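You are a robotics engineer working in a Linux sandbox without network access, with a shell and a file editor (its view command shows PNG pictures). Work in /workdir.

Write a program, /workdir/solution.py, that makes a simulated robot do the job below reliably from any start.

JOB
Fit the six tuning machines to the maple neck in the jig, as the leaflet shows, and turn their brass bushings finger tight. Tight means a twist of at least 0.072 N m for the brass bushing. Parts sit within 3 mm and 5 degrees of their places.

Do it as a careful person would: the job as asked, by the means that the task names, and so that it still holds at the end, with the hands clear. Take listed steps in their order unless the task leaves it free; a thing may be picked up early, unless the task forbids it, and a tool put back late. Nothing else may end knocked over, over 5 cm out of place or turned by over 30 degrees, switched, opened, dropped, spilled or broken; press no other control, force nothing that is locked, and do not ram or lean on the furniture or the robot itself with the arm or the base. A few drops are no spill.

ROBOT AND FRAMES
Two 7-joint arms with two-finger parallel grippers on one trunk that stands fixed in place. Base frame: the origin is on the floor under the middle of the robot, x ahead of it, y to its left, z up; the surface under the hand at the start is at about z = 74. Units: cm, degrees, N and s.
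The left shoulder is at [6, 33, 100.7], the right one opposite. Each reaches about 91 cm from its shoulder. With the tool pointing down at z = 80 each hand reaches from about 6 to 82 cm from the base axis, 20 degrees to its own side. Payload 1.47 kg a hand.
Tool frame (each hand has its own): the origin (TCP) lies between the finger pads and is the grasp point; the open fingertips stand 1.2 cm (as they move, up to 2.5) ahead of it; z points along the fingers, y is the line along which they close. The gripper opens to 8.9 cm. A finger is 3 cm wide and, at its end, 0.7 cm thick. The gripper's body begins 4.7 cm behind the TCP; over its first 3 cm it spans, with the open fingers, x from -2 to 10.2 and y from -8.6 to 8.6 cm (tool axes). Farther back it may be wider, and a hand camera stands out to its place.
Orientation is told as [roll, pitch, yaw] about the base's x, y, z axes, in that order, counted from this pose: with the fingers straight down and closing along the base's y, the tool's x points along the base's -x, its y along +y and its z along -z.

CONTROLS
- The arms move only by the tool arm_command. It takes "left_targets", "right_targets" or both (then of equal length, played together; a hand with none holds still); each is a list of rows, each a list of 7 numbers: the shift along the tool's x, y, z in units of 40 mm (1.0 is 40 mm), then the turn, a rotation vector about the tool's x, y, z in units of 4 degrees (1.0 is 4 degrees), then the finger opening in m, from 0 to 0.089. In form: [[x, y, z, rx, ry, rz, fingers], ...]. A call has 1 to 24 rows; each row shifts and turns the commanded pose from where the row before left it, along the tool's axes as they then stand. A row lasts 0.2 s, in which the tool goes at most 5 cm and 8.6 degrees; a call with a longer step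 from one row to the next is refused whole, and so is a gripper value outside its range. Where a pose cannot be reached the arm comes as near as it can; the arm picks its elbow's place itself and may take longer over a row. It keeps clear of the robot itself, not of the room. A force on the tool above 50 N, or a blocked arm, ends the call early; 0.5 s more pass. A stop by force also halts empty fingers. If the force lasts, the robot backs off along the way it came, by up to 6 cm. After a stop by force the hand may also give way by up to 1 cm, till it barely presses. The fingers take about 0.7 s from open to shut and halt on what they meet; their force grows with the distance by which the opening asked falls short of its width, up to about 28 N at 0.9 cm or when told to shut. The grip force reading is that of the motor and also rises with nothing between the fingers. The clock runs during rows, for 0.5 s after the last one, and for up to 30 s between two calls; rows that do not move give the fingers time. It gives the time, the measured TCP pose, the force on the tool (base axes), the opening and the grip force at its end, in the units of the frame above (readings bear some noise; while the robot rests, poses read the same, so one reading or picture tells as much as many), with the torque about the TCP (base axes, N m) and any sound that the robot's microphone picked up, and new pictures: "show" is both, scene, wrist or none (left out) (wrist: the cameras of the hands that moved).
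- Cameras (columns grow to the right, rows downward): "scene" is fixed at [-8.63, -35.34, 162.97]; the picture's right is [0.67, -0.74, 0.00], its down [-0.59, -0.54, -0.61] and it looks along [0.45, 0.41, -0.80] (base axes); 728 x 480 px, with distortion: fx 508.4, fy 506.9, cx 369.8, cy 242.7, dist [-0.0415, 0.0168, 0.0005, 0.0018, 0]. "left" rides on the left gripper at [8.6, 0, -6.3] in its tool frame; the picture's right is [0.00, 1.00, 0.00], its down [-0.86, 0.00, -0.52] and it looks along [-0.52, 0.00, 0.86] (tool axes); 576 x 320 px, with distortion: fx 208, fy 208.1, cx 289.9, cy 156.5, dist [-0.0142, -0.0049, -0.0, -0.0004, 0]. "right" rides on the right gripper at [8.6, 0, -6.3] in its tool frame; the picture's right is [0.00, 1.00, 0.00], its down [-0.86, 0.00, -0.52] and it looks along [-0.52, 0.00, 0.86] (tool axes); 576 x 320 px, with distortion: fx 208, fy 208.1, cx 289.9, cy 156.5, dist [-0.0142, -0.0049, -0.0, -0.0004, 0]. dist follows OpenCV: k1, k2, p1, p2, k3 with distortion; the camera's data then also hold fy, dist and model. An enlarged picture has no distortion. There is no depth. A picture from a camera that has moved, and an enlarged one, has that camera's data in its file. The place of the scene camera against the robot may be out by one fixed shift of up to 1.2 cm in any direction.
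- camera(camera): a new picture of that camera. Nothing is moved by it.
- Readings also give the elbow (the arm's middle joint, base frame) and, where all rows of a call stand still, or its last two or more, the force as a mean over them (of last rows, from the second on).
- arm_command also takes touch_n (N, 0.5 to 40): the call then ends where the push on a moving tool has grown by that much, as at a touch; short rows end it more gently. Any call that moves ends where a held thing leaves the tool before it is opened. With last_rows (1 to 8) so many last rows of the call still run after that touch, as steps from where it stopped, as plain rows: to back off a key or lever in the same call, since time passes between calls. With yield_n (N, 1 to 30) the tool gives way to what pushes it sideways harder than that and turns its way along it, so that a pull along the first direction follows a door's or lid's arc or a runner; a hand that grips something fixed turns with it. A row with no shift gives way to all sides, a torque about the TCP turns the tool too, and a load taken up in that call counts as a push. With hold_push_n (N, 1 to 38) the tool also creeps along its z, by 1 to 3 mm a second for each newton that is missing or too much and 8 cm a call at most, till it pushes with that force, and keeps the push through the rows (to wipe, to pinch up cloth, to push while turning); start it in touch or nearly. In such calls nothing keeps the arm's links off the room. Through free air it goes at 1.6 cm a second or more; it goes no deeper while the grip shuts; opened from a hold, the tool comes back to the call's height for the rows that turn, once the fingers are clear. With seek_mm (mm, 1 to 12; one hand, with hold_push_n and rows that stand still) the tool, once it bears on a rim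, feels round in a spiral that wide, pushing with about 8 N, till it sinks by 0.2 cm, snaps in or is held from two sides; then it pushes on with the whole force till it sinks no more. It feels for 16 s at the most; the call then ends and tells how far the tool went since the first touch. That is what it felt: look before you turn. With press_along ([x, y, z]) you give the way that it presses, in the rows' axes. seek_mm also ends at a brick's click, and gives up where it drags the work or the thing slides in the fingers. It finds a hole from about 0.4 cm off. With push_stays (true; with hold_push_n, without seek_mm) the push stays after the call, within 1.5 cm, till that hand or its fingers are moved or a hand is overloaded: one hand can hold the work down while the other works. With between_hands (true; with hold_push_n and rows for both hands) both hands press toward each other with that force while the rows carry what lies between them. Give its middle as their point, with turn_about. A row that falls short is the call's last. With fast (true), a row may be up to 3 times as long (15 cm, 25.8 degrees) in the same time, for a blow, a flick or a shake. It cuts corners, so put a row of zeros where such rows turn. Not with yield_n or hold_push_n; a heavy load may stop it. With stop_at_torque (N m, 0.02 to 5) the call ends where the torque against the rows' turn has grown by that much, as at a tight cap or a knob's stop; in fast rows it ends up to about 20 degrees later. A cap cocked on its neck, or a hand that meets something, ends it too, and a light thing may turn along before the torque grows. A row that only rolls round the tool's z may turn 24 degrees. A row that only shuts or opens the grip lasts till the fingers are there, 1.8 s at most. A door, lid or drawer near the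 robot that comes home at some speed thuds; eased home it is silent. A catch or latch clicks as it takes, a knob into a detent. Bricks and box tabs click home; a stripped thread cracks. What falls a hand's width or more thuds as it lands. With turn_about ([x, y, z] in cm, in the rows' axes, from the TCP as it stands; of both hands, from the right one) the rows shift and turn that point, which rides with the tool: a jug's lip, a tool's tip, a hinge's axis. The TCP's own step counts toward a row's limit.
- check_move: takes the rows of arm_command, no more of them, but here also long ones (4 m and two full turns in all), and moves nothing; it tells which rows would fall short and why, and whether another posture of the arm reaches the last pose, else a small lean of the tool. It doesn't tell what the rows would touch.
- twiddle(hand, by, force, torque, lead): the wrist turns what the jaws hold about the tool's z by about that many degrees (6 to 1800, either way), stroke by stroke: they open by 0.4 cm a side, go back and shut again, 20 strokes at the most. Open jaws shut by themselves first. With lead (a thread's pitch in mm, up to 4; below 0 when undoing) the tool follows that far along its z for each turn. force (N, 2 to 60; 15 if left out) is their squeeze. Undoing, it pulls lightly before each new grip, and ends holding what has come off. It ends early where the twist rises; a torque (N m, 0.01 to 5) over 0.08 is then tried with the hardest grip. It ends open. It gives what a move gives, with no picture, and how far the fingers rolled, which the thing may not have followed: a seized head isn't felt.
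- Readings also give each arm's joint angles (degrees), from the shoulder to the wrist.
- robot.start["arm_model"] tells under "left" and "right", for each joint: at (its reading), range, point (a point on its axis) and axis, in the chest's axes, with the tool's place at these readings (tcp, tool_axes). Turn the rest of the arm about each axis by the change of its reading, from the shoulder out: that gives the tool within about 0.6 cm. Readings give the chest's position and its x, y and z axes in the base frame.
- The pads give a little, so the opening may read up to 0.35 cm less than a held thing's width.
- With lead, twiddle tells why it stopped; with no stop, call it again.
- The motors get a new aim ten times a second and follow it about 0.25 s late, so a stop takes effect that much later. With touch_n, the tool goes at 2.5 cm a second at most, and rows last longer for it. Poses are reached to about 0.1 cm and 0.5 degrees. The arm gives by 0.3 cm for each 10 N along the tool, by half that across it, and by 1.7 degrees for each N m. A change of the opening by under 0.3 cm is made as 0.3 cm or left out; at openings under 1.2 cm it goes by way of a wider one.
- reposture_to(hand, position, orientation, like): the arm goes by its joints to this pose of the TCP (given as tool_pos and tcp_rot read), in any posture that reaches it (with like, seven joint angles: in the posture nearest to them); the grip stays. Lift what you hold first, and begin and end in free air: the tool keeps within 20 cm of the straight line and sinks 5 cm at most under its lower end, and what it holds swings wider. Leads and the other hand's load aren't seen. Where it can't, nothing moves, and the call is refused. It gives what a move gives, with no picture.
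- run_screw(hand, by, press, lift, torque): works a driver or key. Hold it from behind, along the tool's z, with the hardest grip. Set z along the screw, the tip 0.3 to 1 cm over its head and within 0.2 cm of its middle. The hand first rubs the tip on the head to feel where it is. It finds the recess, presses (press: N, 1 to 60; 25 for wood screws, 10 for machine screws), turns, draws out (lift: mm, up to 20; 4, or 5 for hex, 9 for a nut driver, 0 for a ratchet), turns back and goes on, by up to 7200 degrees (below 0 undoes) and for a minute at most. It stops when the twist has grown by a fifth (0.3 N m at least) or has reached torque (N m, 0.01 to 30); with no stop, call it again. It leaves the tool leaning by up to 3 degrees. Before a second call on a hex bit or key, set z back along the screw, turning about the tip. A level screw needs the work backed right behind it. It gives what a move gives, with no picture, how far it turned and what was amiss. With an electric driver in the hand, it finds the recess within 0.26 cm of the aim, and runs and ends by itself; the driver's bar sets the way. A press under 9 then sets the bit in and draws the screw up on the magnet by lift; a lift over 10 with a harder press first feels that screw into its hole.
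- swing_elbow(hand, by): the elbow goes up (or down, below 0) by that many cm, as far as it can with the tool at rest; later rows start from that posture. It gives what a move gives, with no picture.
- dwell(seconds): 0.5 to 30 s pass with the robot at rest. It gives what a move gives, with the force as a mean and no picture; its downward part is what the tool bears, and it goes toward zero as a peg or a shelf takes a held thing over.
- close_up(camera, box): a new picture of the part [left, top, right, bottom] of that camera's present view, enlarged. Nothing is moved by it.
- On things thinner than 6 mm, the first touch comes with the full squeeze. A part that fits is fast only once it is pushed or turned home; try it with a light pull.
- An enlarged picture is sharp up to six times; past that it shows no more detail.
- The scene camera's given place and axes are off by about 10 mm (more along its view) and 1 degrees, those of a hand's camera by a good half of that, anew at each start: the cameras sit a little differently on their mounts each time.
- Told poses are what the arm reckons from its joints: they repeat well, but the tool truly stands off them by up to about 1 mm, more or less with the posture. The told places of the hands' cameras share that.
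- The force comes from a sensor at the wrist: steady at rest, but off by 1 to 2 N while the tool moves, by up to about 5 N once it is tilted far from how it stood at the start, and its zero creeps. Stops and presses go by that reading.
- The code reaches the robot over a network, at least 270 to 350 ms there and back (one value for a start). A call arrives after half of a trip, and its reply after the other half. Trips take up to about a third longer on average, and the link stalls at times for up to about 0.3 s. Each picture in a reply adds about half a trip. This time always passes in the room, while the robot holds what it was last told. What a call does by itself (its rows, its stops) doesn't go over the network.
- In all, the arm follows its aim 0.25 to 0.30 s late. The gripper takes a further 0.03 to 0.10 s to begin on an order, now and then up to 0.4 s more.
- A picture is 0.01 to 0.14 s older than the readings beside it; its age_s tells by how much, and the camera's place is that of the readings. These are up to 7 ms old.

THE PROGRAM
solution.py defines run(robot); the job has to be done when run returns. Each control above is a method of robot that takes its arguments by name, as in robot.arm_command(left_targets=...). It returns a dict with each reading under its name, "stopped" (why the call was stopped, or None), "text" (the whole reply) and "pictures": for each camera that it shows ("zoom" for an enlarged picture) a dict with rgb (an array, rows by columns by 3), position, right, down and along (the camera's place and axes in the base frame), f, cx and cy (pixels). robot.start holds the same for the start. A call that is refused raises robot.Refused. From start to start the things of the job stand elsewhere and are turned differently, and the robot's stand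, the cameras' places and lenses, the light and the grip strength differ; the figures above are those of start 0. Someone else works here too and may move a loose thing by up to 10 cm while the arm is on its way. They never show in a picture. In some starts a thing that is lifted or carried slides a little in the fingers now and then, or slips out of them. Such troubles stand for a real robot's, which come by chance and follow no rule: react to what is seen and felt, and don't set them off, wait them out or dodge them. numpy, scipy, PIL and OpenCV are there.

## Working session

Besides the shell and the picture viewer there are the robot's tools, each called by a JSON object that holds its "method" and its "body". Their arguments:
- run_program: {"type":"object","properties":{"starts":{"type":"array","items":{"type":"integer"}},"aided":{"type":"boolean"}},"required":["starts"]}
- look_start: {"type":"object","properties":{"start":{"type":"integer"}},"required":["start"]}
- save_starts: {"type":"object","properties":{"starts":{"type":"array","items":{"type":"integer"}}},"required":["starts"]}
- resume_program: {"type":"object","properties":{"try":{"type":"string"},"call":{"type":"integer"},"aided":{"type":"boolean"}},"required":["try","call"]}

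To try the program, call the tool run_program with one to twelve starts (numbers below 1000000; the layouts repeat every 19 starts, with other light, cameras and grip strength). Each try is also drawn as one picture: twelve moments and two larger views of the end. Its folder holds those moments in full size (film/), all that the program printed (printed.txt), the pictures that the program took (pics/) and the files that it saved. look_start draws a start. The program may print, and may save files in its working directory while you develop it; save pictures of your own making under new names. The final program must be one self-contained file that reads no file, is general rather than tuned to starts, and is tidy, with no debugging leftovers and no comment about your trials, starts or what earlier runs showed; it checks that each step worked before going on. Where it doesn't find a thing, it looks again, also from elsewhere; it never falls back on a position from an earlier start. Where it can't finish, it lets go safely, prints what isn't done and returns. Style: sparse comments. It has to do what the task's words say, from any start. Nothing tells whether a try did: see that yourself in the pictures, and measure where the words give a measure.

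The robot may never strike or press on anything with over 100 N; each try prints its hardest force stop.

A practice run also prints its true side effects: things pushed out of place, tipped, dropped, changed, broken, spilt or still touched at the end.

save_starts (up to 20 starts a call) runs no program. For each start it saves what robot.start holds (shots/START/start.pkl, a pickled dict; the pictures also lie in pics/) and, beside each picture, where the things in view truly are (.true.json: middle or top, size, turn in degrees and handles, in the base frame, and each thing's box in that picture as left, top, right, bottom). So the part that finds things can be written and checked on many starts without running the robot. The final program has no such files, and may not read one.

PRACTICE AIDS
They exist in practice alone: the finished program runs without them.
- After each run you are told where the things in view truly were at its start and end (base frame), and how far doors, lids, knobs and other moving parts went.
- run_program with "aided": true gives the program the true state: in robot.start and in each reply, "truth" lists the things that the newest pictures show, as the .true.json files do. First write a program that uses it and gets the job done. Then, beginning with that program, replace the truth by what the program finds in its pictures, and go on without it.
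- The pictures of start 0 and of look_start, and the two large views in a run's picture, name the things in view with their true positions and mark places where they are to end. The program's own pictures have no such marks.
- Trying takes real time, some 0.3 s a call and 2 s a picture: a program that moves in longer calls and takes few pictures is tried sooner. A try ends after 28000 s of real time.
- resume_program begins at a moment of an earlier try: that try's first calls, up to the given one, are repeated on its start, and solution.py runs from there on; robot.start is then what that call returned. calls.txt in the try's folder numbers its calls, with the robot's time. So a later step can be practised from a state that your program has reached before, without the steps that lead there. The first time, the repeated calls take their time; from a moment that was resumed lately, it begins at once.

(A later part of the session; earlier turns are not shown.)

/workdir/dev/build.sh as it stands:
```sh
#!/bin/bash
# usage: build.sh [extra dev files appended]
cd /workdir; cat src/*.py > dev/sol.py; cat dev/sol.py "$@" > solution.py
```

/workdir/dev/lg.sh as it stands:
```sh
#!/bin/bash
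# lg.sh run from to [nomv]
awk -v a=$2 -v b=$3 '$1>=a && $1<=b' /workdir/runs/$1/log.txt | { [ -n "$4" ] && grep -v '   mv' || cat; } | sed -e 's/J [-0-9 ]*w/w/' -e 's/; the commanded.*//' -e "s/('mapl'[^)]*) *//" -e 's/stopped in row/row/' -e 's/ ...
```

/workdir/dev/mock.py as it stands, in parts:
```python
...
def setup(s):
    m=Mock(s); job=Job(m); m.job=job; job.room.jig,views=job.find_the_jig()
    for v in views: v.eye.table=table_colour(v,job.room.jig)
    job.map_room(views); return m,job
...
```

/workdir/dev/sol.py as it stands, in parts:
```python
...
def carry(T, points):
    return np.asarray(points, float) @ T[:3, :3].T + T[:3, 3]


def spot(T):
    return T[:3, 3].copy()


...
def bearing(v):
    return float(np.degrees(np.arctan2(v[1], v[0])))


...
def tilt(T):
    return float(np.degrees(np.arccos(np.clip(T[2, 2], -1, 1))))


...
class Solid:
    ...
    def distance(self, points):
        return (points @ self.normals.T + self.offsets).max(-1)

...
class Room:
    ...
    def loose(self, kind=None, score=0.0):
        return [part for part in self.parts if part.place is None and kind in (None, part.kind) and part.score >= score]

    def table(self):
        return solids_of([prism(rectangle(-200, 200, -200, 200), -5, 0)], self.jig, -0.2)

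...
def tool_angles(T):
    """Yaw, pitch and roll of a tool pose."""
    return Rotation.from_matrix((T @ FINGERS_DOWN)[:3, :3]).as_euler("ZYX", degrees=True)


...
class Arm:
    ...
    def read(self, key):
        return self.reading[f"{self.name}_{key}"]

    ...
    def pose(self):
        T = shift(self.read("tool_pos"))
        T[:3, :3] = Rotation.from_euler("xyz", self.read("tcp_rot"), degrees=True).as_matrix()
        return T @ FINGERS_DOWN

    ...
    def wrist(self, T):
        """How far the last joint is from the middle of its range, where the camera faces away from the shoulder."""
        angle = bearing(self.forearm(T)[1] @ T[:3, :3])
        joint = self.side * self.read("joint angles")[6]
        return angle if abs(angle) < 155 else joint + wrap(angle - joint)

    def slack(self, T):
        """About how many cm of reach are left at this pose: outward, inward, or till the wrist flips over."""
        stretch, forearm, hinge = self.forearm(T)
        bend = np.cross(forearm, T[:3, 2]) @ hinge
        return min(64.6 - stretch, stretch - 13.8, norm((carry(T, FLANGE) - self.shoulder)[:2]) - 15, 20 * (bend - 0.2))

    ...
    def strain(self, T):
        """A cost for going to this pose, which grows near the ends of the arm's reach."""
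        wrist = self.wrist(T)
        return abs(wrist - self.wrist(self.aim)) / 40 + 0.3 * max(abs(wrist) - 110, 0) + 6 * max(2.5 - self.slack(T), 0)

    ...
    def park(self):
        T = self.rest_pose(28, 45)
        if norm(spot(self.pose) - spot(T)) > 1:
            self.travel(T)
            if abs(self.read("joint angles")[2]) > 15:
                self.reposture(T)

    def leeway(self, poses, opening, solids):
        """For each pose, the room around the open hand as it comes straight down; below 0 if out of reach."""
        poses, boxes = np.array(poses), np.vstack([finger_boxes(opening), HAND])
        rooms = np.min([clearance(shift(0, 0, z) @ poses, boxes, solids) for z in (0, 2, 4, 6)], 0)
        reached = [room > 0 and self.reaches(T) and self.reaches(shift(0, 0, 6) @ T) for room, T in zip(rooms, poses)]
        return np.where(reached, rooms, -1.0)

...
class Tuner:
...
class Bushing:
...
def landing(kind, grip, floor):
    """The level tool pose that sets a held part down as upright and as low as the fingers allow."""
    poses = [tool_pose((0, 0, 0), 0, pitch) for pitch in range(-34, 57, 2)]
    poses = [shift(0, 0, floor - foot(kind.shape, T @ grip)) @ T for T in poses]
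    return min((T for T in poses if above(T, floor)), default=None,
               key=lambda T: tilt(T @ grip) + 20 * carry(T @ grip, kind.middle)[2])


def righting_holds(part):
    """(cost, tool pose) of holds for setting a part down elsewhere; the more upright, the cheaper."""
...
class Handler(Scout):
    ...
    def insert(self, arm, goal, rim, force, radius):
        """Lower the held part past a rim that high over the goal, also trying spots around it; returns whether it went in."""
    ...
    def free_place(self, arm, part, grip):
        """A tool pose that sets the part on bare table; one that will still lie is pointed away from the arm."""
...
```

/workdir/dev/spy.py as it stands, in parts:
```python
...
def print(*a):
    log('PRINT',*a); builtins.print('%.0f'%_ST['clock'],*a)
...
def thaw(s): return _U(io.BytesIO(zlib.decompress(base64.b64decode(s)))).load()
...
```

```bash
cd /workdir && dev/lg.sh 030_start234 1054 1150 | grep -v truth | cut -c1-150
```

```text
1054 mv r [ 38.96 -28.33 85.26] [140.9 0. 0.1] u-47 w 2.28 F [0.5, 0.0, 0.4] M [0.0, 0.07, -0.01] miss [0.02 0.08 0.05] 
1054 pic 141 inspect
1054 identify bushing [140, 141] 0.95 [ 38.11 -27.89 74.82] y-178.8 t94.0 foot 73.98
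1062 mv r [ 37.99 -26.44 79.94] [92.4 -0.1 0.4] u-99 w 2.28 F [0.2, 0.1, 0.5] M [-0.01, 0.03, -0.01] miss [-0.06 0.03 -0.02] 
1062 pic 142 pick
1062 fit pick [142] 0.88 [ 38.11 -27.9 74.89] y-178.4 t94.0 d [-0.01 -0.01 -0. ] [0. 0. 0.4]
1064 mv r [ 38.06 -26.47 79.29] [92.5 -0.2 -0.4] u-99 w 2.28 F [0.2, -0.1, 0.6] M [0.01, 0.03, 0.0] miss [0.02 0.01 0.03] 
1066 mv r [ 38.1 -26.5 77. ] [93. 0.2 -0.1] u-99 w 2.28 F [0.2, -0.1, 0.4] M [0.01, 0.03, -0.01] miss [ 0.06 -0.02 0.04] 
1067 mv r [ 38.09 -26.5 77.01] [93. 0.2 -0.1] u-99 w 1.44 F [0.2, 0.0, 0.4] M [0.0, 0.04, -0.01] miss [ 0.02 -0.01 0.03] 
1069 mv r [ 38.03 -26.5 81.21] [93. 0.2 -0.1] u-99 w 1.44 F [0.3, -0.1, 0.1] M [0.02, 0.04, -0.01] miss [-0.05 -0. 0.02] 
1070 mv r [ 36.1 -22.17 79.03] [ 95.5 -22.4 -0. ] u-46 w 1.44 F [0.3, 0.2, 0.5] M [-0.07, 0.05, 0.02] miss [0.05 0.05 0.02] 
1074 mv r [ 36.1 -22.22 76.98] [ 94.8 -21.9 0.4] u-42 w 1.44 F [0.3, 0.1, 0.6] M [-0.05, 0.03, 0.03] miss [ 0.05 -0. 0.22] ["row 12 (right hand): the 
1075 mv r [ 36.1 -22.22 76.98] [ 94.8 -21.9 0.4] u-42 w 2.36 F [0.3, 0.1, 0.3] M [-0.04, 0.04, 0.03] miss [0. 0. 0.] 
1076 mv r [ 36. -22.25 80.96] [ 95.2 -21.8 0.2] u-53 w 2.36 F [0.0, 0.2, 0.3] M [-0.04, -0.01, 0.01] miss [-0.1 -0.03 -0.02] 
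1078 mv r [ 34.96 -23.28 85. ] [70. 0. -0.3] u-129 w 2.36 F [0.3, -0.1, 0.2] M [0.01, 0.05, -0.01] miss [-0.03 -0.08 -0.02] 
1078 pic 143 inspect
1082 mv r [ 37.22 -23.07 85.08] [150.8 0.1 0. ] u-47 w 2.36 F [-0.1, 0.0, 0.4] M [0.0, 0.0, -0.01] miss [0.02 0.06 0.06] 
1082 pic 144 inspect
1082 identify bushing [143, 144] 0.90 [ 36.09 -22.69 74.48] y-172.2 t70.1 foot 74.04
1095 mv r [ 36.03 -21.81 79.94] [93.2 -0.1 0.1] u-107 w 2.36 F [0.3, -0.1, 0.6] M [0.02, 0.05, -0.01] miss [-0.01 0.01 0. ] 
1095 pic 145 pick
1095 fit pick [145] 0.93 [ 36.08 -22.71 74.49] y-171.9 t70.1 d [-0.01 -0.02 -0. ] [0. 0. 0.4]
1096 mv r [ 36.04 -21.79 79.26] [93.9 -0.1 0. ] u-106 w 2.36 F [0.5, -0.1, 0.6] M [0.01, 0.06, -0.01] miss [0.01 0.05 0.02] 
1098 mv r [ 35.99 -21.8 76.95] [93.4 -0.1 0.1] u-107 w 2.36 F [0.4, 0.0, 0.5] M [-0.01, 0.06, -0.01] miss [-0.04 0.04 0.01] 
1100 mv r [ 36.08 -21.88 76.94] [93.4 -0.1 0.1] u-106 w 1.44 F [0.4, -0.1, 0.5] M [0.01, 0.06, -0.01] miss [ 0.07 -0.06 -0. ] 
1102 mv r [ 36.08 -21.85 81.19] [93.5 -0.1 0. ] u-107 w 1.44 F [0.3, 0.1, 0.4] M [-0.02, 0.05, -0.02] miss [0.04 0. 0.05] 
1103 mv r [ 36.09 -22.54 78.97] [ 95.4 -15.9 -0.4] u-59 w 1.44 F [0.3, -0.1, 0.4] M [-0.02, 0.05, 0.02] miss [ 0.02 -0.08 -0.01] 
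1106 mv r [ 36.05 -22.49 76.96] [ 95.3 -16.1 -0.1] u-53 w 1.44 F [0.5, 0.0, 0.7] M [-0.03, 0.05, 0.02] miss [-0.02 -0.03 0.23] ["row 12 (right hand): 
1108 mv r [ 36.05 -22.49 76.96] [ 95.3 -16.1 -0.1] u-53 w 2.36 F [0.4, 0.1, 0.6] M [-0.03, 0.06, 0.02] miss [0. 0. 0.] 
1109 mv r [ 36.04 -22.48 80.97] [ 95.3 -16.1 -0.1] u-64 w 2.36 F [0.5, 0.1, 0.7] M [-0.04, 0.06, 0.02] miss [-0.01 0.01 0.01] 
1111 mv r [ 34.96 -23.25 85.17] [70.4 0.2 -0.3] u-129 w 2.36 F [0.4, 0.0, 0.4] M [0.0, 0.06, -0.02] miss [ 0.02 -0.03 0.01] 
1111 pic 146 inspect
1114 mv r [ 37.21 -23.14 85.11] [150.8 -0.2 0.2] u-47 w 2.36 F [0.3, -0.1, 0.5] M [0.01, 0.04, -0.01] miss [ 0.06 0.01 -0.05] 
1114 pic 147 inspect
1114 identify bushing [146, 147] 0.95 [ 36.04 -22.25 74.82] y-174.4 t94.2 foot 73.97
1125 mv r [ 35.84 -20.89 79.9 ] [-83.1 -10.1 -0.2] u53 w 2.36 F [0.5, 0.1, 0.8] M [0.0, 0.08, -0.04] miss [-0.05 0.09 -0.03] 
1125 pic 148 pick
1125 fit pick [148] 0.95 [ 36.07 -22.23 74.89] y-174.3 t94.2 d [ 0.02 0.02 -0. ] [0. 0. 0.1]
1127 mv r [ 35.86 -20.87 79.27] [-83.2 -10.1 -0.1] u52 w 2.36 F [0.3, 0.2, 0.7] M [-0.01, 0.05, -0.03] miss [-0.05 0.08 0.04] 
1129 mv r [ 35.88 -21. 76.95] [-82.8 -9.7 0.1] u51 w 2.36 F [0.4, 0.2, 0.5] M [-0.03, 0.05, -0.02] miss [-0.03 -0.05 0.02] 
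1130 mv r [ 35.9 -21. 76.88] [-82.8 -9.7 0.1] u51 w 1.44 F [0.4, 0.1, 0.6] M [-0.01, 0.07, -0.03] miss [ 0. -0.02 -0.06] 
1132 mv r [ 35.87 -20.94 81.13] [-82.8 -9.7 0.1] u55 w 1.44 F [0.5, 0.1, 0.6] M [-0.01, 0.07, -0.04] miss [-0.03 0.05 0.02] 
1133 mv r [ 36.07 -22.23 78.87] [-84.8 9.9 0. ] u104 w 1.44 F [0.7, 0.4, 0.8] M [-0.1, 0.1, 0.01] miss [ 0.02 -0. 0.01] 
1137 mv r [ 36.03 -22.24 76.84] [-84.7 9.8 0. ] u108 w 1.44 F [0.5, 0.3, 0.6] M [-0.06, 0.08, 0.02] miss [-0.02 -0.01 0.23] ["row 12 (right hand): the
1138 mv r [ 36.03 -22.24 76.84] [-84.7 9.8 0. ] u108 w 2.36 F [0.5, 0.4, 0.5] M [-0.06, 0.07, 0.01] miss [0. 0. 0.] 
1140 mv r [ 36. -22.25 80.82] [-84.7 9.7 0.1] u100 w 2.36 F [0.5, 0.2, 0.4] M [-0.05, 0.08, 0.01] miss [-0.03 -0.01 -0.02] 
1142 mv r [ 34.9 -20.62 85.05] [-29.4 0.2 -0.1] u128 w 2.36 F [0.2, 0.3, 0.4] M [-0.05, 0.05, -0.01] miss [ 0.06 -0.04 0.01] 
1142 pic 149 inspect
1146 mv r [ 37.09 -20.48 85.02] [-109.9 0.2 0. ] u49 w 2.36 F [0.2, 0.2, 0.9] M [-0.04, 0.03, -0.01] miss [ 0.04 0.03 -0.02] 
1146 pic 150 inspect
1146 identify bushing [149, 150] 0.98 [ 36.09 -22.85 74.41] y-167.6 t70.9 foot 73.95
```

```bash
cd /workdir && dev/lg.sh 030_start214 700 1545 nomv | grep -E "STEP|identify|DROP|PRINT" | cut -c1-150; grep CAL -A1 runs/030_start214/log.txt runs/030_start234/log.txt | cut -c1-400
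```

```text
 720 STEP fit_bushing (0,) call 332 real 686
 737 identify bushing [111, 112] 0.92 [52.77 -5.9 74.09] y78.7 t3.5 foot 74.06
 742 PRINT a bushing has moved; trying again
 746 STEP fit_bushing (0,) call 343 real 702
 751 identify bushing [114, 115] 0.26 [54.45 -3.05 73.45] y45.5 t11.6 foot 73.37
 751 PRINT a bushing is not where it was; trying again
 763 STEP fit_bushing (0,) call 349 real 722
 771 identify bushing [117, 118] 0.91 [47.41 -6.96 74.91] y-85.7 t96.7 foot 74.02
 799 identify bushing [122, 123] 0.97 [ 58.87 -25.9 74. ] y43.1 t0.6 foot 74.00
 807 identify bushing [124, 125] 0.98 [30.15 -9.05 75. ] y6.1 t0.8 foot 74.99
 822 DROP bushing [39.5 -1.8 85.3] from jig [-8.9 -4.9]
 822 PRINT dev drop; trying again
 823 STEP fit_bushing (0,) call 380 real 770
 833 identify bushing [128, 129] 0.96 [34.76 -5.67 75.05] y-5.0 t0.5 foot 75.05
 841 identify bushing [130, 131] 0.95 [34.78 -5.67 75.03] y-2.9 t1.5 foot 75.02
 964 STEP fit_bushing (1,) call 440 real 923
 971 identify bushing [136, 137] 0.98 [ 42.5 -19.88 74.01] y32.4 t0.4 foot 74.01
 986 DROP tipped bushing [ 42.4 -19.9 84.4]
 989 PRINT dev drop; trying again
 990 STEP fit_bushing (1,) call 455 real 941
1002 identify bushing [140, 141] 0.96 [ 56.62 -21.84 75.5 ] y38.3 t178.2 foot 73.98
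1018 identify bushing [142, 143] 0.98 [ 38.58 -23.47 73.99] y92.0 t1.0 foot 73.99
1040 STEP fit_bushing (2,) call 479 real 975
1048 identify bushing [146, 147] 0.98 [ 58.84 -25.87 73.98] y-16.0 t0.6 foot 73.98
1063 DROP tipped bushing [ 58.8 -25.8 85.8]
1065 PRINT dev drop; trying again
1067 STEP fit_bushing (2,) call 494 real 992
1093 identify bushing [153, 154] 0.90 [ 30.2 -22.2 74.05] y-172.0 t0.2 foot 74.05
1114 STEP fit_bushing (3,) call 519 real 1027
1121 identify bushing [157, 158] 0.90 [47.41 -6.96 74.87] y-84.3 t96.9 foot 73.98
1152 identify bushing [160, 161] 0.92 [ 43.55 -12.79 74.47] y-150.2 t71.0 foot 74.01
1186 identify bushing [163, 164] 1.00 [ 53.56 -12.24 74.06] y2.4 t0.6 foot 74.06
1201 DROP tipped bushing [ 53.6 -12.3 85. ]
1204 PRINT dev drop; trying again
1205 STEP fit_bushing (3,) call 562 real 1107
1216 identify bushing [167, 168] 0.88 [57.56 -8.69 74.44] y-61.3 t71.1 foot 73.98
1243 identify bushing [172, 173] 0.88 [57.54 -8.68 74.44] y-60.4 t71.1 foot 73.98
1306 identify bushing [175, 176] 0.95 [ 43.17 -12.26 74.01] y52.1 t0.8 foot 74.00
1328 STEP fit_bushing (4,) call 613 real 1214
1336 identify bushing [179, 180] 0.95 [ 56.64 -21.82 75.56] y-79.0 t178.0 foot 74.03
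1372 identify bushing [182, 183] 0.92 [ 53.89 -13.12 74.93] y-161.7 t100.5 foot 73.98
1404 identify bushing [185, 186] 0.97 [ 52.55 -10.31 75.52] y85.0 t179.1 foot 74.01
1435 identify bushing [188, 189] 0.95 [ 53.88 -13.58 74.47] y-159.8 t71.0 foot 74.01
1466 identify bushing [191, 192] 0.99 [ 53.52 -12.24 74.01] y46.1 t0.7 foot 74.00
1487 STEP fit_bushing (5,) call 686 real 1391
1512 identify bushing [200, 201] 0.99 [ 77.99 -28.2 74.61] y130.0 t94.4 foot 73.76
1519 identify bushing [202, 203] 0.97 [ 77.71 -28.32 74.85] y129.3 t95.0 foot 73.99
1519 PRINT a bushing cannot be got at; trying again
1526 STEP fit_bushing (5,) call 706 real 1427
1529 identify bushing [204, 205] 0.99 [ 77.96 -28.19 74.63] y130.0 t94.4 foot 73.78
1529 PRINT a bushing cannot be got at; trying again
1536 STEP fit_bushing (5,) call 712 real 1437
1540 identify bushing [206, 207] 0.98 [ 77.78 -28.3 74.82] y129.8 t94.7 foot 73.96
1540 PRINT a bushing cannot be got at; trying again
runs/030_start214/log.txt: 208 CAL left [-0.64  0.04  1.25  0.37  1.08  0.61] [48.49  3.15 74.05] y-0.1 t0.0
runs/030_start214/log.txt: 208 CAL right [ 0.25  0.22 -0.23  0.22  0.04  0.51] [48.42  3.08 74.01] y-0.1 t0.0
runs/030_start214/log.txt- 208 PARTS [('b', [58.7, -25.9], np.float64(0.64)), ('t', [35.1, -30.9], np.float64(0.93)), ('t', [43.3, -31.1], np.float64(0.9)), ('t', [51.5, -12.9], np.float64(0.93)), ('t', [41.9, -14.8], np.float64(0.88)), ('b', [30.2, -22.2], np.float64(0.96)), ('b', [42.5, -19.9], np.float64(0.95)), ('b', [38.6, -23.5], np.float64(0.94)), ('t', [44.2, -7.8], np.float64(0.92)), ('b'
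--
runs/030_start234/log.txt: 190 CAL left [-0.02  0.16 -0.46  0.29  0.93  0.13] [43.49 -6.84 74.05] y0.0 t0.0
runs/030_start234/log.txt: 190 CAL right [-0.47  0.23  0.45  0.12 -0.17 -0.55] [43.51 -6.84 74.05] y0.0 t0.0
runs/030_start234/log.txt- 190 PARTS [('t', [41.6, -40.8], np.float64(0.93)), ('t', [28.0, -39.3], np.float64(0.85)), ('b', [53.5, -24.5], np.float64(0.89)), ('b', [57.5, -22.7], np.float64(0.48)), ('t', [61.7, -28.7], np.float64(0.93)), ('t', [53.7, -34.7], np.float64(0.75)), ('t', [45.9, -20.3], np.float64(0.91)), ('t', [44.7, -31.7], np.float64(0.89)), ('b', [41.9, -25.3], np.float64(0.94)), ('
```

View /workdir/runs/030_start214/film.png

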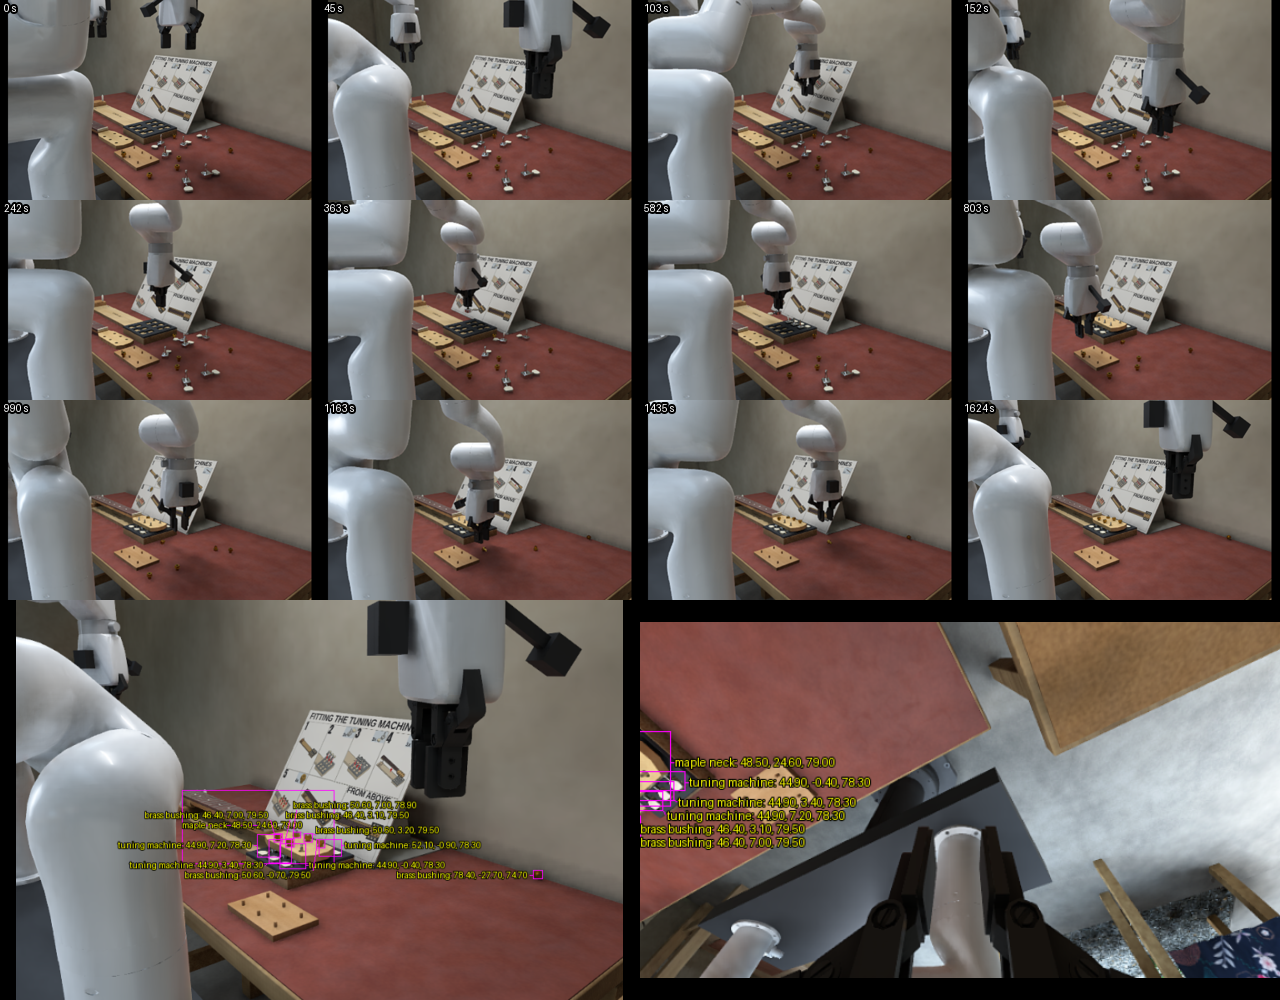

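```bash
cd /workdir && cat dev/st.py dev/t21.py; ls runs/030_start234/state_* runs/030_start214/state_*
```

```text
from show import *
import glob,re
exec(open('/workdir/dev/spy.py').read().split('import io,base64,zlib')[1].split('STOP_AT=None')[0].join(['import io,base64,zlib','']))
np.set_printoptions(suppress=True,precision=2,linewidth=220)
def states(run):
    """(clock, file) of the saved states"""
    return [(float(l.split()[0]),f"/workdir/runs/{run}/state_{re.search(r'call (\d+)',l)[1]}.txt") for l in open(f'/workdir/runs/{run}/log.txt') if ' STEP ' in l]
def room_at(run,clock):
    S=states(run); f=[f for c,f in S if c<=clock and c>0] or [S[1][1]]
    return thaw(open(f[-1]).read())['room']
import sys; sys.path.insert(0,'/workdir/dev')
from mock import *
import time
exec(open('/workdir/dev/spy.py').read().split('import io,base64,zlib')[1].split('STOP_AT=None')[0].join(['import io,base64,zlib','']))
import glob,re
run=sys.argv[1]; m,job=setup(int(run.split('start')[1])%19)
f=sorted(glob.glob(f'/workdir/runs/{run}/state_*.txt'),key=lambda s:int(re.findall(r'\d+',s)[-1]))[1]
job.room=thaw(open(f).read())['room']
for p in job.room.parts: p.failed_holds=[]
for a in job.arms: a.room=job.room; a.jig=job.room.jig; a.park()
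COM={Tuner:np.array([0.09,0.7,0.78]),Bushing:np.array([0,0,0.88])}
def settle(kind,T):
    pts=np.vstack(kind.shape)-COM[kind]; R=attitude(T); h=lambda R:-carry(R,pts)[:,2].min()
    for step in (2,0.5):
        while True:
            c=[turn(step*heading(a))@R for a in range(0,360,10)]; b=min(c,key=h)
            if h(b)<h(R)-1e-6: R=b
            else: break
    P=shift(carry(T,COM[kind])-carry(R,COM[kind]))@R
    return shift(0,0,job.room.jig[2,3]-foot(kind.shape,P))@P
rng=np.random.default_rng(int(sys.argv[2]))
homes=[p for p in job.room.parts if p.score>0.7]
for trial in range(int(sys.argv[3])):
    h=homes[rng.integers(len(homes))]; kind=h.kind; keep=list(job.room.parts)
    job.room.parts=[p for p in keep if p is not h]
    for k in range(100):
        T=np.eye(4); T[:3,:3]=Rotation.random(random_state=rng.integers(1e6)).as_matrix()
        p=Part(kind,settle(kind,shift(h.middle+rng.normal(0,3,3))@T))
        if tilt(p.pose)>30 and min(s.distance(carry(p.pose,np.vstack(kind.shape))).min() for s in job.room.solids())>0.1: break
    job.room.parts.append(p); out=[kind.name[0],str(p.middle[:2].round())]; t=time.time()
    for k in range(6):
        out.append('%.0f'%tilt(p.pose))
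        if tilt(p.pose)<25: break
        H=job.best_hold(p,righting_holds(p),0.05,lambda arm,grip:job.free_place(arm,p,grip) is not None)
        if not H: out.append('NONE'); break
        g=inv(H[1])@p.pose; D=job.free_place(H[0],p,g); hd=carry(g,kind.handle)
        out.append('(%s %s %.0f>%.0f t%.0f)'%(H[0].name[0],'key' if abs(hd[1])>1 else '%.2f'%hd[0],tool_angles(H[1])[1],tool_angles(D)[1],tilt(D@g)))
        p.put(settle(kind,D@g))
    print(*out,'%.0fs'%(time.time()-t),flush=True); job.room.parts=keep
runs/030_start214/state_0.txt
runs/030_start214/state_111.txt
runs/030_start214/state_152.txt
runs/030_start214/state_168.txt
runs/030_start214/state_198.txt
runs/030_start214/state_213.txt
runs/030_start214/state_239.txt
runs/030_start214/state_260.txt
runs/030_start214/state_280.txt
runs/030_start214/state_300.txt
runs/030_start214/state_332.txt
runs/030_start214/state_343.txt
runs/030_start214/state_349.txt
runs/030_start214/state_380.txt
runs/030_start214/state_440.txt
runs/030_start214/state_455.txt
runs/030_start214/state_479.txt
runs/030_start214/state_494.txt
runs/030_start214/state_519.txt
runs/030_start214/state_562.txt
runs/030_start214/state_613.txt
runs/030_start214/state_686.txt
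runs/030_start214/state_706.txt
runs/030_start214/state_712.txt
runs/030_start214/state_718.txt
runs/030_start214/state_724.txt
runs/030_start214/state_730.txt
runs/030_start214/state_736.txt
runs/030_start214/state_742.txt
runs/030_start214/state_748.txt
runs/030_start214/state_754.txt
runs/030_start214/state_93.txt
runs/030_start234/state_0.txt
runs/030_start234/state_103.txt
runs/030_start234/state_1078.txt
runs/030_start234/state_1168.txt
runs/030_start234/state_1178.txt
runs/030_start234/state_1182.txt
runs/030_start234/state_1283.txt
runs/030_start234/state_135.txt
runs/030_start234/state_1369.txt
runs/030_start234/state_1456.txt
runs/030_start234/state_149.txt
runs/030_start234/state_183.txt
runs/030_start234/state_197.txt
runs/030_start234/state_226.txt
runs/030_start234/state_246.txt
runs/030_start234/state_292.txt
runs/030_start234/state_340.txt
runs/030_start234/state_376.txt
runs/030_start234/state_394.txt
runs/030_start234/state_466.txt
runs/030_start234/state_481.txt
runs/030_start234/state_574.txt
runs/030_start234/state_590.txt
runs/030_start234/state_606.txt
runs/030_start234/state_631.txt
runs/030_start234/state_665.txt
runs/030_start234/state_690.txt
runs/030_start234/state_776.txt
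runs/030_start234/state_850.txt
runs/030_start234/state_86.txt
runs/030_start234/state_936.txt
runs/030_start234/state_984.txt
```

```bash
cd /workdir && dev/build.sh && cat > dev/t22.py <<'E'
import sys; sys.path.insert(0,'/workdir/dev')
from mock import *
exec(open('/workdir/dev/spy.py').read().split('import io,base64,zlib')[1].split('STOP_AT=None')[0].join(['import io,base64,zlib','']))
np.set_printoptions(suppress=True,precision=2,linewidth=220)
run=sys.argv[1]; m,job=setup(int(run.split('start')[1])%19)
job.room=thaw(open(f'/workdir/runs/{run}/state_{sys.argv[2]}.txt').read())['room']
for a in job.arms: a.room=job.room; a.jig=job.room.jig; a.park()
room=job.room
print('edges',np.array(room.edges),spot(room.jig))
for p in room.loose():
    print(p.kind.name,p.middle,tilt(p.pose),bearing(p.pose[:3,2]),p.failures,len(p.failed_holds))
    if tilt(p.pose)>30:
        H=sorted(righting_holds(p),key=lambda h:h[0])
        solids=[s for s in room.solids(p) if s.distance(p.middle)<35]
        for c,T in H[:int(sys.argv[3])]:
            g=inv(T)@p.pose; D=landing(p.kind,g,0)
            print('%.0f'%c,tool_angles(T).round(),carry(g,p.kind.handle),'land %.0f t%.0f'%(tool_angles(D)[1],tilt(D@g)) if D is not None else None,
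              [( '%.2f %.2f sl%.1f u%.0f st%.0f'%(a.leeway([T],2.3,room.table())[0],a.leeway([T],2.3,solids)[0],a.slack(T),a.wrist(T),a.strain(T)), job.free_place(a,p,g) is not None) for a in job.arms[::-1]])
E
python dev/t22.py 030_start234 690 25
```

```text
edges [-23.   31.  -52.5  71. ] [43.51 -6.84 74.05]
bushing [ 36.08 -21.85  74.93] 57.112995699215666 96.21344651681846 1 0
1 [-84.   0.   0.] [-0.95 -0.    2.13] land 56 t1 [('0.73 3.60 sl3.8 u74 st2', False), ('-1.00 -1.00 sl10.5 u157 st18', True)]
2 [-84.   0.   0.] [-0.95 -0.    1.78] land 46 t11 [('0.38 3.25 sl3.6 u74 st2', True), ('-1.00 -1.00 sl10.5 u157 st18', True)]
3 [-84. -10.  -0.] [-0.5  -0.    2.13] land 36 t11 [('0.39 2.48 sl5.1 u50 st1', True), ('-1.00 -1.00 sl6.6 u149 st16', True)]
4 [96. 10.  0.] [0.5  0.   2.13] land -34 t13 [('0.39 3.51 sl5.1 u-130 st9', True), ('0.39 3.51 sl6.6 u-31 st1', True)]
7 [-84.   0.   0.] [-1.25 -0.    1.78] land 56 t1 [('0.38 3.25 sl3.6 u74 st2', False), ('-1.00 -1.00 sl10.6 u157 st18', True)]
7 [96. 48.  0.] [-0.95 -0.    2.13] land -10 t1 [('-1.00 -1.00 sl9.9 u-165 st21', True), ('-1.00 -1.00 sl-12.2 u-171 st111', True)]
7 [-84.  10.   0.] [-0.95 -0.    2.13] land 56 t11 [('0.64 3.73 sl2.9 u107 st3', False), ('-1.00 -1.00 sl6.0 u161 st19', True)]
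8 [96. 55.  0.] [-0.95 -0.    2.13] land -2 t0 [('-1.00 -1.00 sl10.4 u-168 st21', True), ('-1.00 -1.00 sl-14.6 u-177 st127', True)]
8 [96. 40.  0.] [-0.95 -0.    2.13] land -12 t5 [('-1.00 -1.00 sl9.1 u-161 st19', True), ('-1.00 -1.00 sl-8.6 u-156 st85', True)]
11 [-84.   0.   0.] [-1.25 -0.    2.13] land 56 t1 [('0.73 3.60 sl3.8 u74 st2', False), ('-1.00 -1.00 sl10.7 u157 st18', True)]
12 [96. 30. -0.] [-0.95 -0.    2.13] land -12 t15 [('-1.00 -1.00 sl7.9 u-155 st17', True), ('-1.00 -1.00 sl-3.4 u-107 st38', True)]
12 [-84. -30.   0.] [ 0.95 -0.    2.13] land 12 t15 [('0.50 -1.00 sl7.9 u25 st1', True), ('-1.00 -1.00 sl-3.4 u73 st37', True)]
13 [-84.  10.   0.] [-1.25 -0.    1.78] land 56 t11 [('0.34 3.73 sl2.6 u107 st3', False), ('-1.00 -1.00 sl6.4 u161 st19', True)]
13 [96. 55.  0.] [-1.25 -0.    1.78] land -2 t0 [('-1.00 -1.00 sl10.3 u-168 st21', True), ('-1.00 -1.00 sl-14.6 u-177 st127', True)]
16 [96. 48.  0.] [-1.25 -0.    1.78] land -2 t7 [('-1.00 -1.00 sl9.7 u-165 st21', True), ('-1.00 -1.00 sl-12.1 u-170 st110', True)]
17 [96. 48.  0.] [-1.25 -0.    2.13] land -10 t1 [('-1.00 -1.00 sl9.8 u-165 st21', True), ('-1.00 -1.00 sl-12.1 u-170 st110', True)]
17 [-84.  10.   0.] [-1.25 -0.    2.13] land 56 t11 [('0.69 3.73 sl2.9 u107 st3', False), ('-1.00 -1.00 sl6.3 u161 st19', True)]
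17 [96. 55.  0.] [-1.25 -0.    2.13] land -2 t0 [('-1.00 -1.00 sl10.4 u-167 st21', True), ('-1.00 -1.00 sl-14.6 u-177 st127', True)]
18 [96. 40.  0.] [-1.25 -0.    1.78] land -4 t13 [('-1.00 -1.00 sl8.9 u-161 st19', True), ('-1.00 -1.00 sl-8.5 u-156 st84', True)]
19 [96. 40.  0.] [-1.25 -0.    2.13] land -10 t7 [('-1.00 -1.00 sl9.1 u-161 st19', True), ('-1.00 -1.00 sl-8.5 u-155 st84', True)]
133 [96.  0.  0.] [0.   0.   1.78] land -2 t55 [('0.38 3.73 sl3.5 u-104 st3', True), ('0.38 3.73 sl9.6 u-23 st1', True)]
133 [-84.   0.   0.] [-0.   -0.    1.78] land 2 t55 [('0.38 3.25 sl3.5 u76 st2', True), ('-1.00 -1.00 sl9.6 u157 st18', True)]
133 [96.  0.  0.] [-0.5  -0.    1.78] land -2 t55 [('0.38 3.73 sl3.5 u-103 st3', True), ('0.38 3.73 sl9.2 u-22 st1', True)]
133 [96.  0.  0.] [0.5  0.   1.78] land -6 t51 [('0.38 3.73 sl3.6 u-105 st3', True), ('0.38 3.73 sl10.1 u-23 st1', True)]
133 [-84.   0.   0.] [-0.5  -0.    1.78] land 6 t51 [('0.38 3.25 sl3.6 u75 st2', True), ('-1.00 -1.00 sl10.1 u157 st18', True)]
bushing [ 63.53 -19.86  74.83] 94.02261017581502 -95.834502853193 0 0
139 [-96.  10.   0.] [0.   0.   2.13] land -12 t72 [('0.37 -1.00 sl8.5 u87 st2', True), ('-1.00 -1.00 sl-8.9 u131 st78', True)]
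139 [ 84. -10.   0.] [ 0.   -0.    2.13] land 12 t72 [('0.37 -1.00 sl8.5 u-93 st2', True), ('-1.00 -1.00 sl-8.9 u-49 st69', True)]
140 [-96.  20.   0.] [-0.5   0.    2.13] land -8 t66 [('0.30 -1.00 sl7.0 u104 st3', True), ('-1.00 -1.00 sl-11.6 u133 st95', True)]
140 [ 84. -20.   0.] [ 0.5  -0.    2.13] land 8 t66 [('0.30 -1.00 sl7.0 u-76 st2', True), ('-1.00 -1.00 sl-11.6 u-47 st86', True)]
140 [-96.   0.   0.] [0.5  0.   2.13] land -18 t76 [('0.62 -1.00 sl9.9 u72 st2', True), ('-1.00 -1.00 sl-6.2 u127 st61', True)]
140 [84.  0.  0.] [-0.5  -0.    2.13] land 18 t76 [('0.62 -1.00 sl9.9 u-108 st3', True), ('-1.00 -1.00 sl-6.2 u-53 st54', True)]
142 [-96.  10.   0.] [-0.5   0.    2.13] land -8 t76 [('0.45 -1.00 sl8.5 u87 st2', True), ('-1.00 -1.00 sl-8.6 u130 st76', True)]
142 [ 84. -10.   0.] [ 0.5  -0.    2.13] land 8 t76 [('0.45 -1.00 sl8.5 u-93 st2', True), ('-1.00 -1.00 sl-8.6 u-50 st68', True)]
142 [-96.   0.   0.] [0.95 0.   2.13] land -34 t60 [('0.62 -1.00 sl9.8 u72 st2', True), ('-1.00 -1.00 sl-6.5 u127 st62', True)]
142 [84.  0.  0.] [-0.95  0.    2.13] land 56 t38 [('0.62 -1.00 sl9.8 u-108 st3', True), ('-1.00 -1.00 sl-6.5 u-53 st55', True)]
143 [-96.   0.   0.] [0.   0.   2.13] land -12 t82 [('0.62 -1.00 sl9.9 u71 st2', True), ('-1.00 -1.00 sl-5.9 u127 st59', True)]
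143 [84.  0.  0.] [-0.   -0.    2.13] land 12 t82 [('0.62 -1.00 sl9.9 u-109 st3', True), ('-1.00 -1.00 sl-5.9 u-53 st52', True)]
143 [-96. -10.   0.] [0.95 0.   2.13] land -34 t70 [('0.53 -1.00 sl11.1 u60 st1', True), ('-1.00 -1.00 sl-3.8 u122 st45', True)]
143 [84. 10.  0.] [-0.95  0.    2.13] land 56 t48 [('0.53 -1.00 sl11.1 u-120 st6', True), ('-1.00 -1.00 sl-3.8 u-58 st39', True)]
145 [-96.  20.   0.] [-0.95  0.    2.13] land -6 t68 [('0.46 -1.00 sl7.0 u103 st3', True), ('-1.00 -1.00 sl-11.4 u133 st93', True)]
145 [ 84. -20.   0.] [ 0.95 -0.    2.13] land 6 t68 [('0.46 -1.00 sl7.0 u-77 st2', True), ('-1.00 -1.00 sl-11.4 u-47 st84', True)]
145 [84. 20.  0.] [-0.95 -0.    2.13] land 56 t58 [('0.46 -1.00 sl10.0 u-129 st9', True), ('-1.00 -1.00 sl-1.4 u-64 st25', True)]
145 [-96.   0.   0.] [-0.5   0.    2.13] land -8 t86 [('0.62 -1.00 sl10.0 u71 st2', True), ('-1.00 -1.00 sl-5.6 u126 st57', True)]
145 [84.  0.  0.] [ 0.5  -0.    2.13] land 8 t86 [('0.62 -1.00 sl10.0 u-109 st3', True), ('-1.00 -1.00 sl-5.6 u-54 st50', True)]
146 [-96. -10.   0.] [0.5  0.   2.13] land -20 t84 [('0.45 -1.00 sl11.1 u59 st1', True), ('-1.00 -1.00 sl-3.6 u122 st43', True)]
146 [84. 10.  0.] [-0.5   0.    2.13] land 20 t84 [('0.45 -1.00 sl11.1 u-121 st6', True), ('-1.00 -1.00 sl-3.6 u-58 st38', True)]
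146 [-96.  30.   0.] [-0.95 -0.    2.13] land -10 t54 [('0.39 -1.00 sl5.5 u119 st6', True), ('-1.00 -1.00 sl-14.5 u135 st113', True)]
146 [ 84. -30.   0.] [ 0.95 -0.    2.13] land 10 t54 [('0.39 0.49 sl5.5 u-61 st2', True), ('-1.00 -1.00 sl-14.5 u-45 st103', True)]
146 [84. 30.  0.] [-0.95 -0.    2.13] land 54 t70 [('0.39 -1.00 sl7.8 u-135 st11', True), ('0.39 -1.00 sl0.5 u-77 st14', True)]
147 [-96.  10.   0.] [-0.95  0.    2.13] land -6 t78 [('0.53 -1.00 sl8.5 u86 st2', True), ('-1.00 -1.00 sl-8.3 u130 st74', True)]
```

```bash
cd /workdir && dev/lg.sh 030_start214 1344 1400 | grep -v truth | cut -c1-150; cat dev/mock.py | head -60; python - <<'E'
exec(open('/workdir/dev/sol.py').read())
print([round(tilt(r)) for r in Bushing.rests],[round(tilt(r)) for r in Tuner.rests])
E
```

```text
1344 mv r [ 57.43 -22.3 79.73] [145.6 0.1 0.1] u-46 w 2.36 F [-0.5, 0.0, -0.2] M [-0.01, -0.09, 0.0] miss [0.03 0.05 0.01] 
1344 pic 181 pick
1344 fit pick [181] 1.00 [ 56.63 -21.77 75.51] y-81.4 t180.0 d [ 0.02 0.04 -0. ] [ 0. 0. -2.4]
1346 mv r [ 57.33 -22.4 78.98] [143.6 0.1 0.1] u-48 w 2.36 F [-0.3, -0.2, -0.2] M [0.01, -0.08, 0.01] miss [-0.07 -0.06 -0.04] 
1347 mv r [ 57.35 -22.33 76.69] [143.6 0.1 0.2] u-49 w 2.36 F [-0.3, 0.1, -0.5] M [-0.02, -0.06, 0.0] miss [-0.05 0.01 -0.03] 
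1349 mv r [ 57.39 -22.29 76.71] [143.6 0. 0. ] u-48 w 1.52 F [-0.4, 0.0, -0.2] M [-0.01, -0.06, 0.0] miss [0.02 0.04 0.01] 
1350 mv r [ 57.35 -22.29 80.96] [143.6 0. 0. ] u-48 w 1.52 F [-0.4, 0.0, -0.4] M [-0.02, -0.07, 0.0] miss [-0.03 0.02 0.05] 
1357 mv r [ 54.24 -14. 92.06] [-80.2 50.7 0.2] u133 w 1.44 F [0.3, 0.5, -1.4] M [0.1, 0.03, 0.04] miss [-0. -0.05 0.06] 
1359 mv r [ 53.98 -13.01 78.78] [-66. 56.3 0.1] u149 w 1.44 F [0.5, 0.2, -1.3] M [0.12, 0.09, 0.06] miss [ 0.07 0.06 -0.06] 
1363 mv r [ 53.98 -13.04 76.75] [-66. 56.3 -0. ] u150 w 1.44 F [0.3, 0.2, -0.5] M [0.14, 0.07, 0.04] miss [0.07 0.03 0.16] ["row 12 (right hand): the 
1364 mv r [ 53.97 -13.04 76.74] [-66. 56.3 -0. ] u150 w 2.36 F [0.3, 0.0, -1.2] M [0.15, 0.07, 0.04] miss [-0.01 0. -0.01] 
1366 mv r [ 53.84 -13.02 80.72] [-66.1 56.2 0. ] u147 w 2.36 F [0.4, 0.0, -1.3] M [0.14, 0.09, 0.07] miss [-0.13 0.02 -0.03] 
1369 mv r [ 52.35 -11.58 84.54] [-26.2 -0.1 -0.1] u129 w 2.36 F [-0.4, -0.3, -0.4] M [0.02, -0.08, 0.0] miss [0.08 0.01 0.02] 
1369 pic 182 inspect
1372 mv r [ 53.56 -10.66 84.58] [-105.9 -0.1 0. ] u49 w 2.36 F [-0.4, -0.1, -0.4] M [0.0, -0.08, 0.0] miss [0. 0.01 0.06] 
1372 pic 183 inspect
1372 identify bushing [182, 183] 0.92 [ 53.89 -13.12 74.93] y-161.7 t100.5 foot 73.98
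1381 mv r [ 53.17 -11.4 79.82] [-69.5 0. 0. ] u86 w 2.36 F [-0.5, -0.1, -0.4] M [0.0, -0.08, 0.01] miss [-0.07 -0.02 -0.1 ] 
1381 pic 184 pick
1381 fit pick [184] 1.00 [ 53.9 -13.11 74.96] y-161.9 t100.5 d [ 0.01 0.01 -0. ] [ 0. 0. -0.2]
1383 mv r [ 53.28 -11.3 79.27] [-69.6 0. 0.1] u86 w 2.36 F [-0.6, -0.1, -0.3] M [0.0, -0.11, 0.01] miss [0.02 0.07 0.05] 
1385 mv r [ 53.26 -11.39 76.85] [-70.1 0. 0. ] u85 w 2.36 F [-0.6, -0.1, -0.4] M [0.0, -0.11, 0.01] miss [ 0. -0.02 -0.07] 
1386 mv r [ 53.27 -11.42 76.87] [-70.1 0. 0. ] u85 w 1.44 F [-0.5, 0.0, -0.3] M [-0.01, -0.11, 0.01] miss [ 0.01 -0.04 -0.01] 
1388 mv r [ 53.25 -11.42 81.06] [-70.1 0. 0. ] u85 w 1.44 F [-0.6, -0.2, -0.7] M [0.01, -0.09, 0.01] miss [-0.01 -0.02 -0.02] 
1391 mv r [ 53.92 -12.97 78.92] [-66.5 55.9 -0.5] u148 w 1.44 F [0.4, -0.1, -1.6] M [0.19, 0.12, 0.05] miss [0.02 0.08 0.05] 
1395 mv r [ 53.94 -13.1 76.87] [-66. 56.1 0.2] u150 w 1.44 F [0.6, 0.0, -0.6] M [0.13, 0.07, 0.06] miss [ 0.04 -0.05 0.25] ["row 12 (right hand): the 
1396 mv r [ 53.93 -13.1 76.87] [-66. 56. 0.2] u150 w 2.36 F [0.3, 0.1, -1.2] M [0.13, 0.07, 0.05] miss [-0.01 0. 0. ] 
1398 mv r [ 53.93 -13.12 80.85] [-66. 56. 0.2] u147 w 2.36 F [0.1, 0.1, -1.7] M [0.18, 0.09, 0.03] miss [-0.01 -0.02 -0.02] 
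1400 mv r [ 52.25 -11.67 84.59] [-25.9 -0.1 -0.2] u129 w 2.36 F [-0.5, -0.2, -0.6] M [0.02, -0.09, -0.01] miss [-0.01 0. -0.08] 
1400 pic 185 inspect
from layouts import *
class Mock:
    class Refused(Exception): pass
    def __init__(self,s):
        self.start=pickle.load(open(f'/workdir/shots/{s}/start.pkl','rb')); self.r={k:v for k,v in self.start.items() if k!='pictures'}
        self.T={}
        for h in ('left','right'):
            T=shift(self.r[h+'_tool_pos']); T[:3,:3]=Rotation.from_euler('xyz',self.r[h+'_tcp_rot'],degrees=True).as_matrix(); self.T[h]=T@FINGERS_DOWN
        self.rows=0; self.calls=0; self.job=None
    def sync(self):
        for h in self.T:
            self.r[h+'_tool_pos']=spot(self.T[h]).tolist(); self.r[h+'_tcp_rot']=tool_angles(self.T[h])[::-1].tolist()
            if self.job:
                a=getattr(self.job,h); j=list(self.r[h+'_joint angles']); ang=bearing(a.forearm(self.T[h])[1]@self.T[h][:3,:3]); old=a.side*j[6]
                self.r[h+'_joint angles']=[0,0,0,120,0,60,a.side*(old+wrap(ang-old))]
        return dict(self.r,stopped=None)
    def arm_command(self,**k):
        self.calls+=1
        for h in self.T:
            for r in k.get(h+'_targets',[]):
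                assert norm(r[:3])*4<=5 and norm(r[3:6])*4<=8.6,r
                self.T[h]=self.T[h]@shift(np.array(r[:3])*4)@turn(np.array(r[3:6])*4); self.r[h+'_grip_width']=r[6]*100; self.rows+=1; self.sync()
        return self.sync()
    def reposture_to(self,hand,position,orientation,like):
        self.T[hand]=tool_pose(position,orientation[2],orientation[1]); self.r[hand+'_joint angles']=like; return self.sync()
def setup(s):
    m=Mock(s); job=Job(m); m.job=job; job.room.jig,views=job.find_the_jig()
    for v in views: v.eye.table=table_colour(v,job.room.jig)
    job.map_room(views); return m,job
if __name__=='__main__':
  Arm.snap=lambda self,*a,**k:None
  for s in range(19):
    m,job=setup(s); t=time.time(); out=[]
    for arm in job.arms: arm.opening=2.2; arm.park()
    for arm in job.arms:
        job.use(arm); mid=carry(job.room.jig,(0,0,PLATE_TOP))
        for yaw,pitch,aside in ((0, 14, -12), (90, 22, 0), (90, -12, 11), (-90, -8, 0), (-90, 14, -11), (-40, 5, 11)):
            try: arm.look(mid,22,yaw*arm.side,pitch,30,aside*arm.side); a=tool_angles(arm.pose); out.append('%d/%d/%d'%(a[0],a[1],norm(spot(arm.pose@arm.eye.mount)-mid)))
            except Trouble as e: out.append(str(e))
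        arm.look(carry(job.room.jig, (-2, 28 * arm.side + 10, 0)), 40, 0, 12, 200); out.append('|')
    print(s,spot(job.room.jig)[:2].round(),*out,m.rows,'%.1f'%(time.time()-t))
[0, 180, 71, 109] [0, 90, 90, 90, 104, 105, 105, 135]
```

```bash
cd /workdir && for r in runs/02[4-9]* runs/030*; do echo $r; grep -E "identify|DROP|PRINT" $r/log.txt | awk '/identify bushing/{for(i=1;i<=NF;i++) if($i ~ /^t[0-9]/) printf "%s ", $i} /DROP/{printf "D "} /PRINT/{printf "P "} END{print ""}' | cut -c1-400; done
```

```text
runs/024_start190
t2.4 t0.6 t0.4 t0.1 t0.2 t0.2 
runs/024_start191
t0.4 t0.3 t0.2 t0.4 t0.1 t178.5 t98.0 t179.5 t98.4 t70.4 t0.1 
runs/025_start198
P t2.0 P t1.6 P t0.7 t0.3 t0.5 t0.0 t0.4 t0.4 P t1.7 P t1.1 P t0.3 P t2.9 P t1.5 P t2.4 P t3.0 P t1.2 P t2.2 P P 
runs/025_start207
t0.8 t179.6 t70.7 t0.2 t0.0 t0.3 t0.1 t0.5 
runs/026_start193
P P P P P P P P P P P 
runs/026_start217
P P P P P P P P P P P P P P P 
runs/027_start196
D P P P P P P P P P P P P P 
runs/027_start200
D P D P P D P D P D P P P P P P P P P P P P 
runs/028_start197
P P t4.3 t0.5 t0.6 t2.6 t3.4 t2.2 
runs/028_start208
P t5.8 t0.4 t0.3 t0.4 t0.1 t0.1 
runs/029_start195
D P D P D P D P D P D P P t98.5 P t0.2 P t0.4 P t177.6 P t0.2 D P t99.6 t78.4 t99.9 t71.3 t0.7 t0.6 D P t1.0 t0.6 t0.2 D P t94.8 t99.3 t70.2 t0.7 t93.2 t71.1 t0.6 D P t70.8 t70.5 t0.8 t0.2 D P t98.7 P t98.1 P t98.5 P t98.3 P t98.4 P t98.6 P t98.3 P t98.1 P t98.6 P P 
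runs/029_start215
D P D P D P D P P P P P P P P P P P P 
runs/030_start214
D P D P D P t3.5 P t11.6 P t96.7 t0.6 t0.8 D P t0.5 t1.5 t0.4 D P t178.2 t1.0 t0.6 D P t0.2 t96.9 t71.0 t0.6 D P t71.1 t71.1 t0.8 t178.0 t100.5 t179.1 t71.0 t0.7 t94.4 t95.0 P t94.4 P t94.7 P t94.3 P t94.7 P t94.3 P t95.5 P t94.6 P t94.8 P t94.7 P P 
runs/030_start234
D P D P D P t0.5 D P t71.1 t0.2 t0.5 t0.2 D P t94.0 t94.0 t70.1 t94.2 t70.9 t94.9 t70.9 P t0.4 t0.5 D P t0.1 t0.2 t70.5 t0.4 D P t0.1 t0.3 t94.5 t70.7 t93.8 t70.7 t110.0 t71.0 P t96.3 t95.0 t71.0 t0.9 t0.1 t94.3 t70.9 t111.2 t70.8 t94.2 t71.1 P t101.5 t70.9 t179.6 P t98.9 t101.3 t70.8 t101.2 t70.8 t179.6 P t99.4 t101.8 t70.9 t102.1 t71.1 t179.7 P t99.7 P t72.6 P t178.1 t177.7 t109.1 t94.5 t71.0 t1
```

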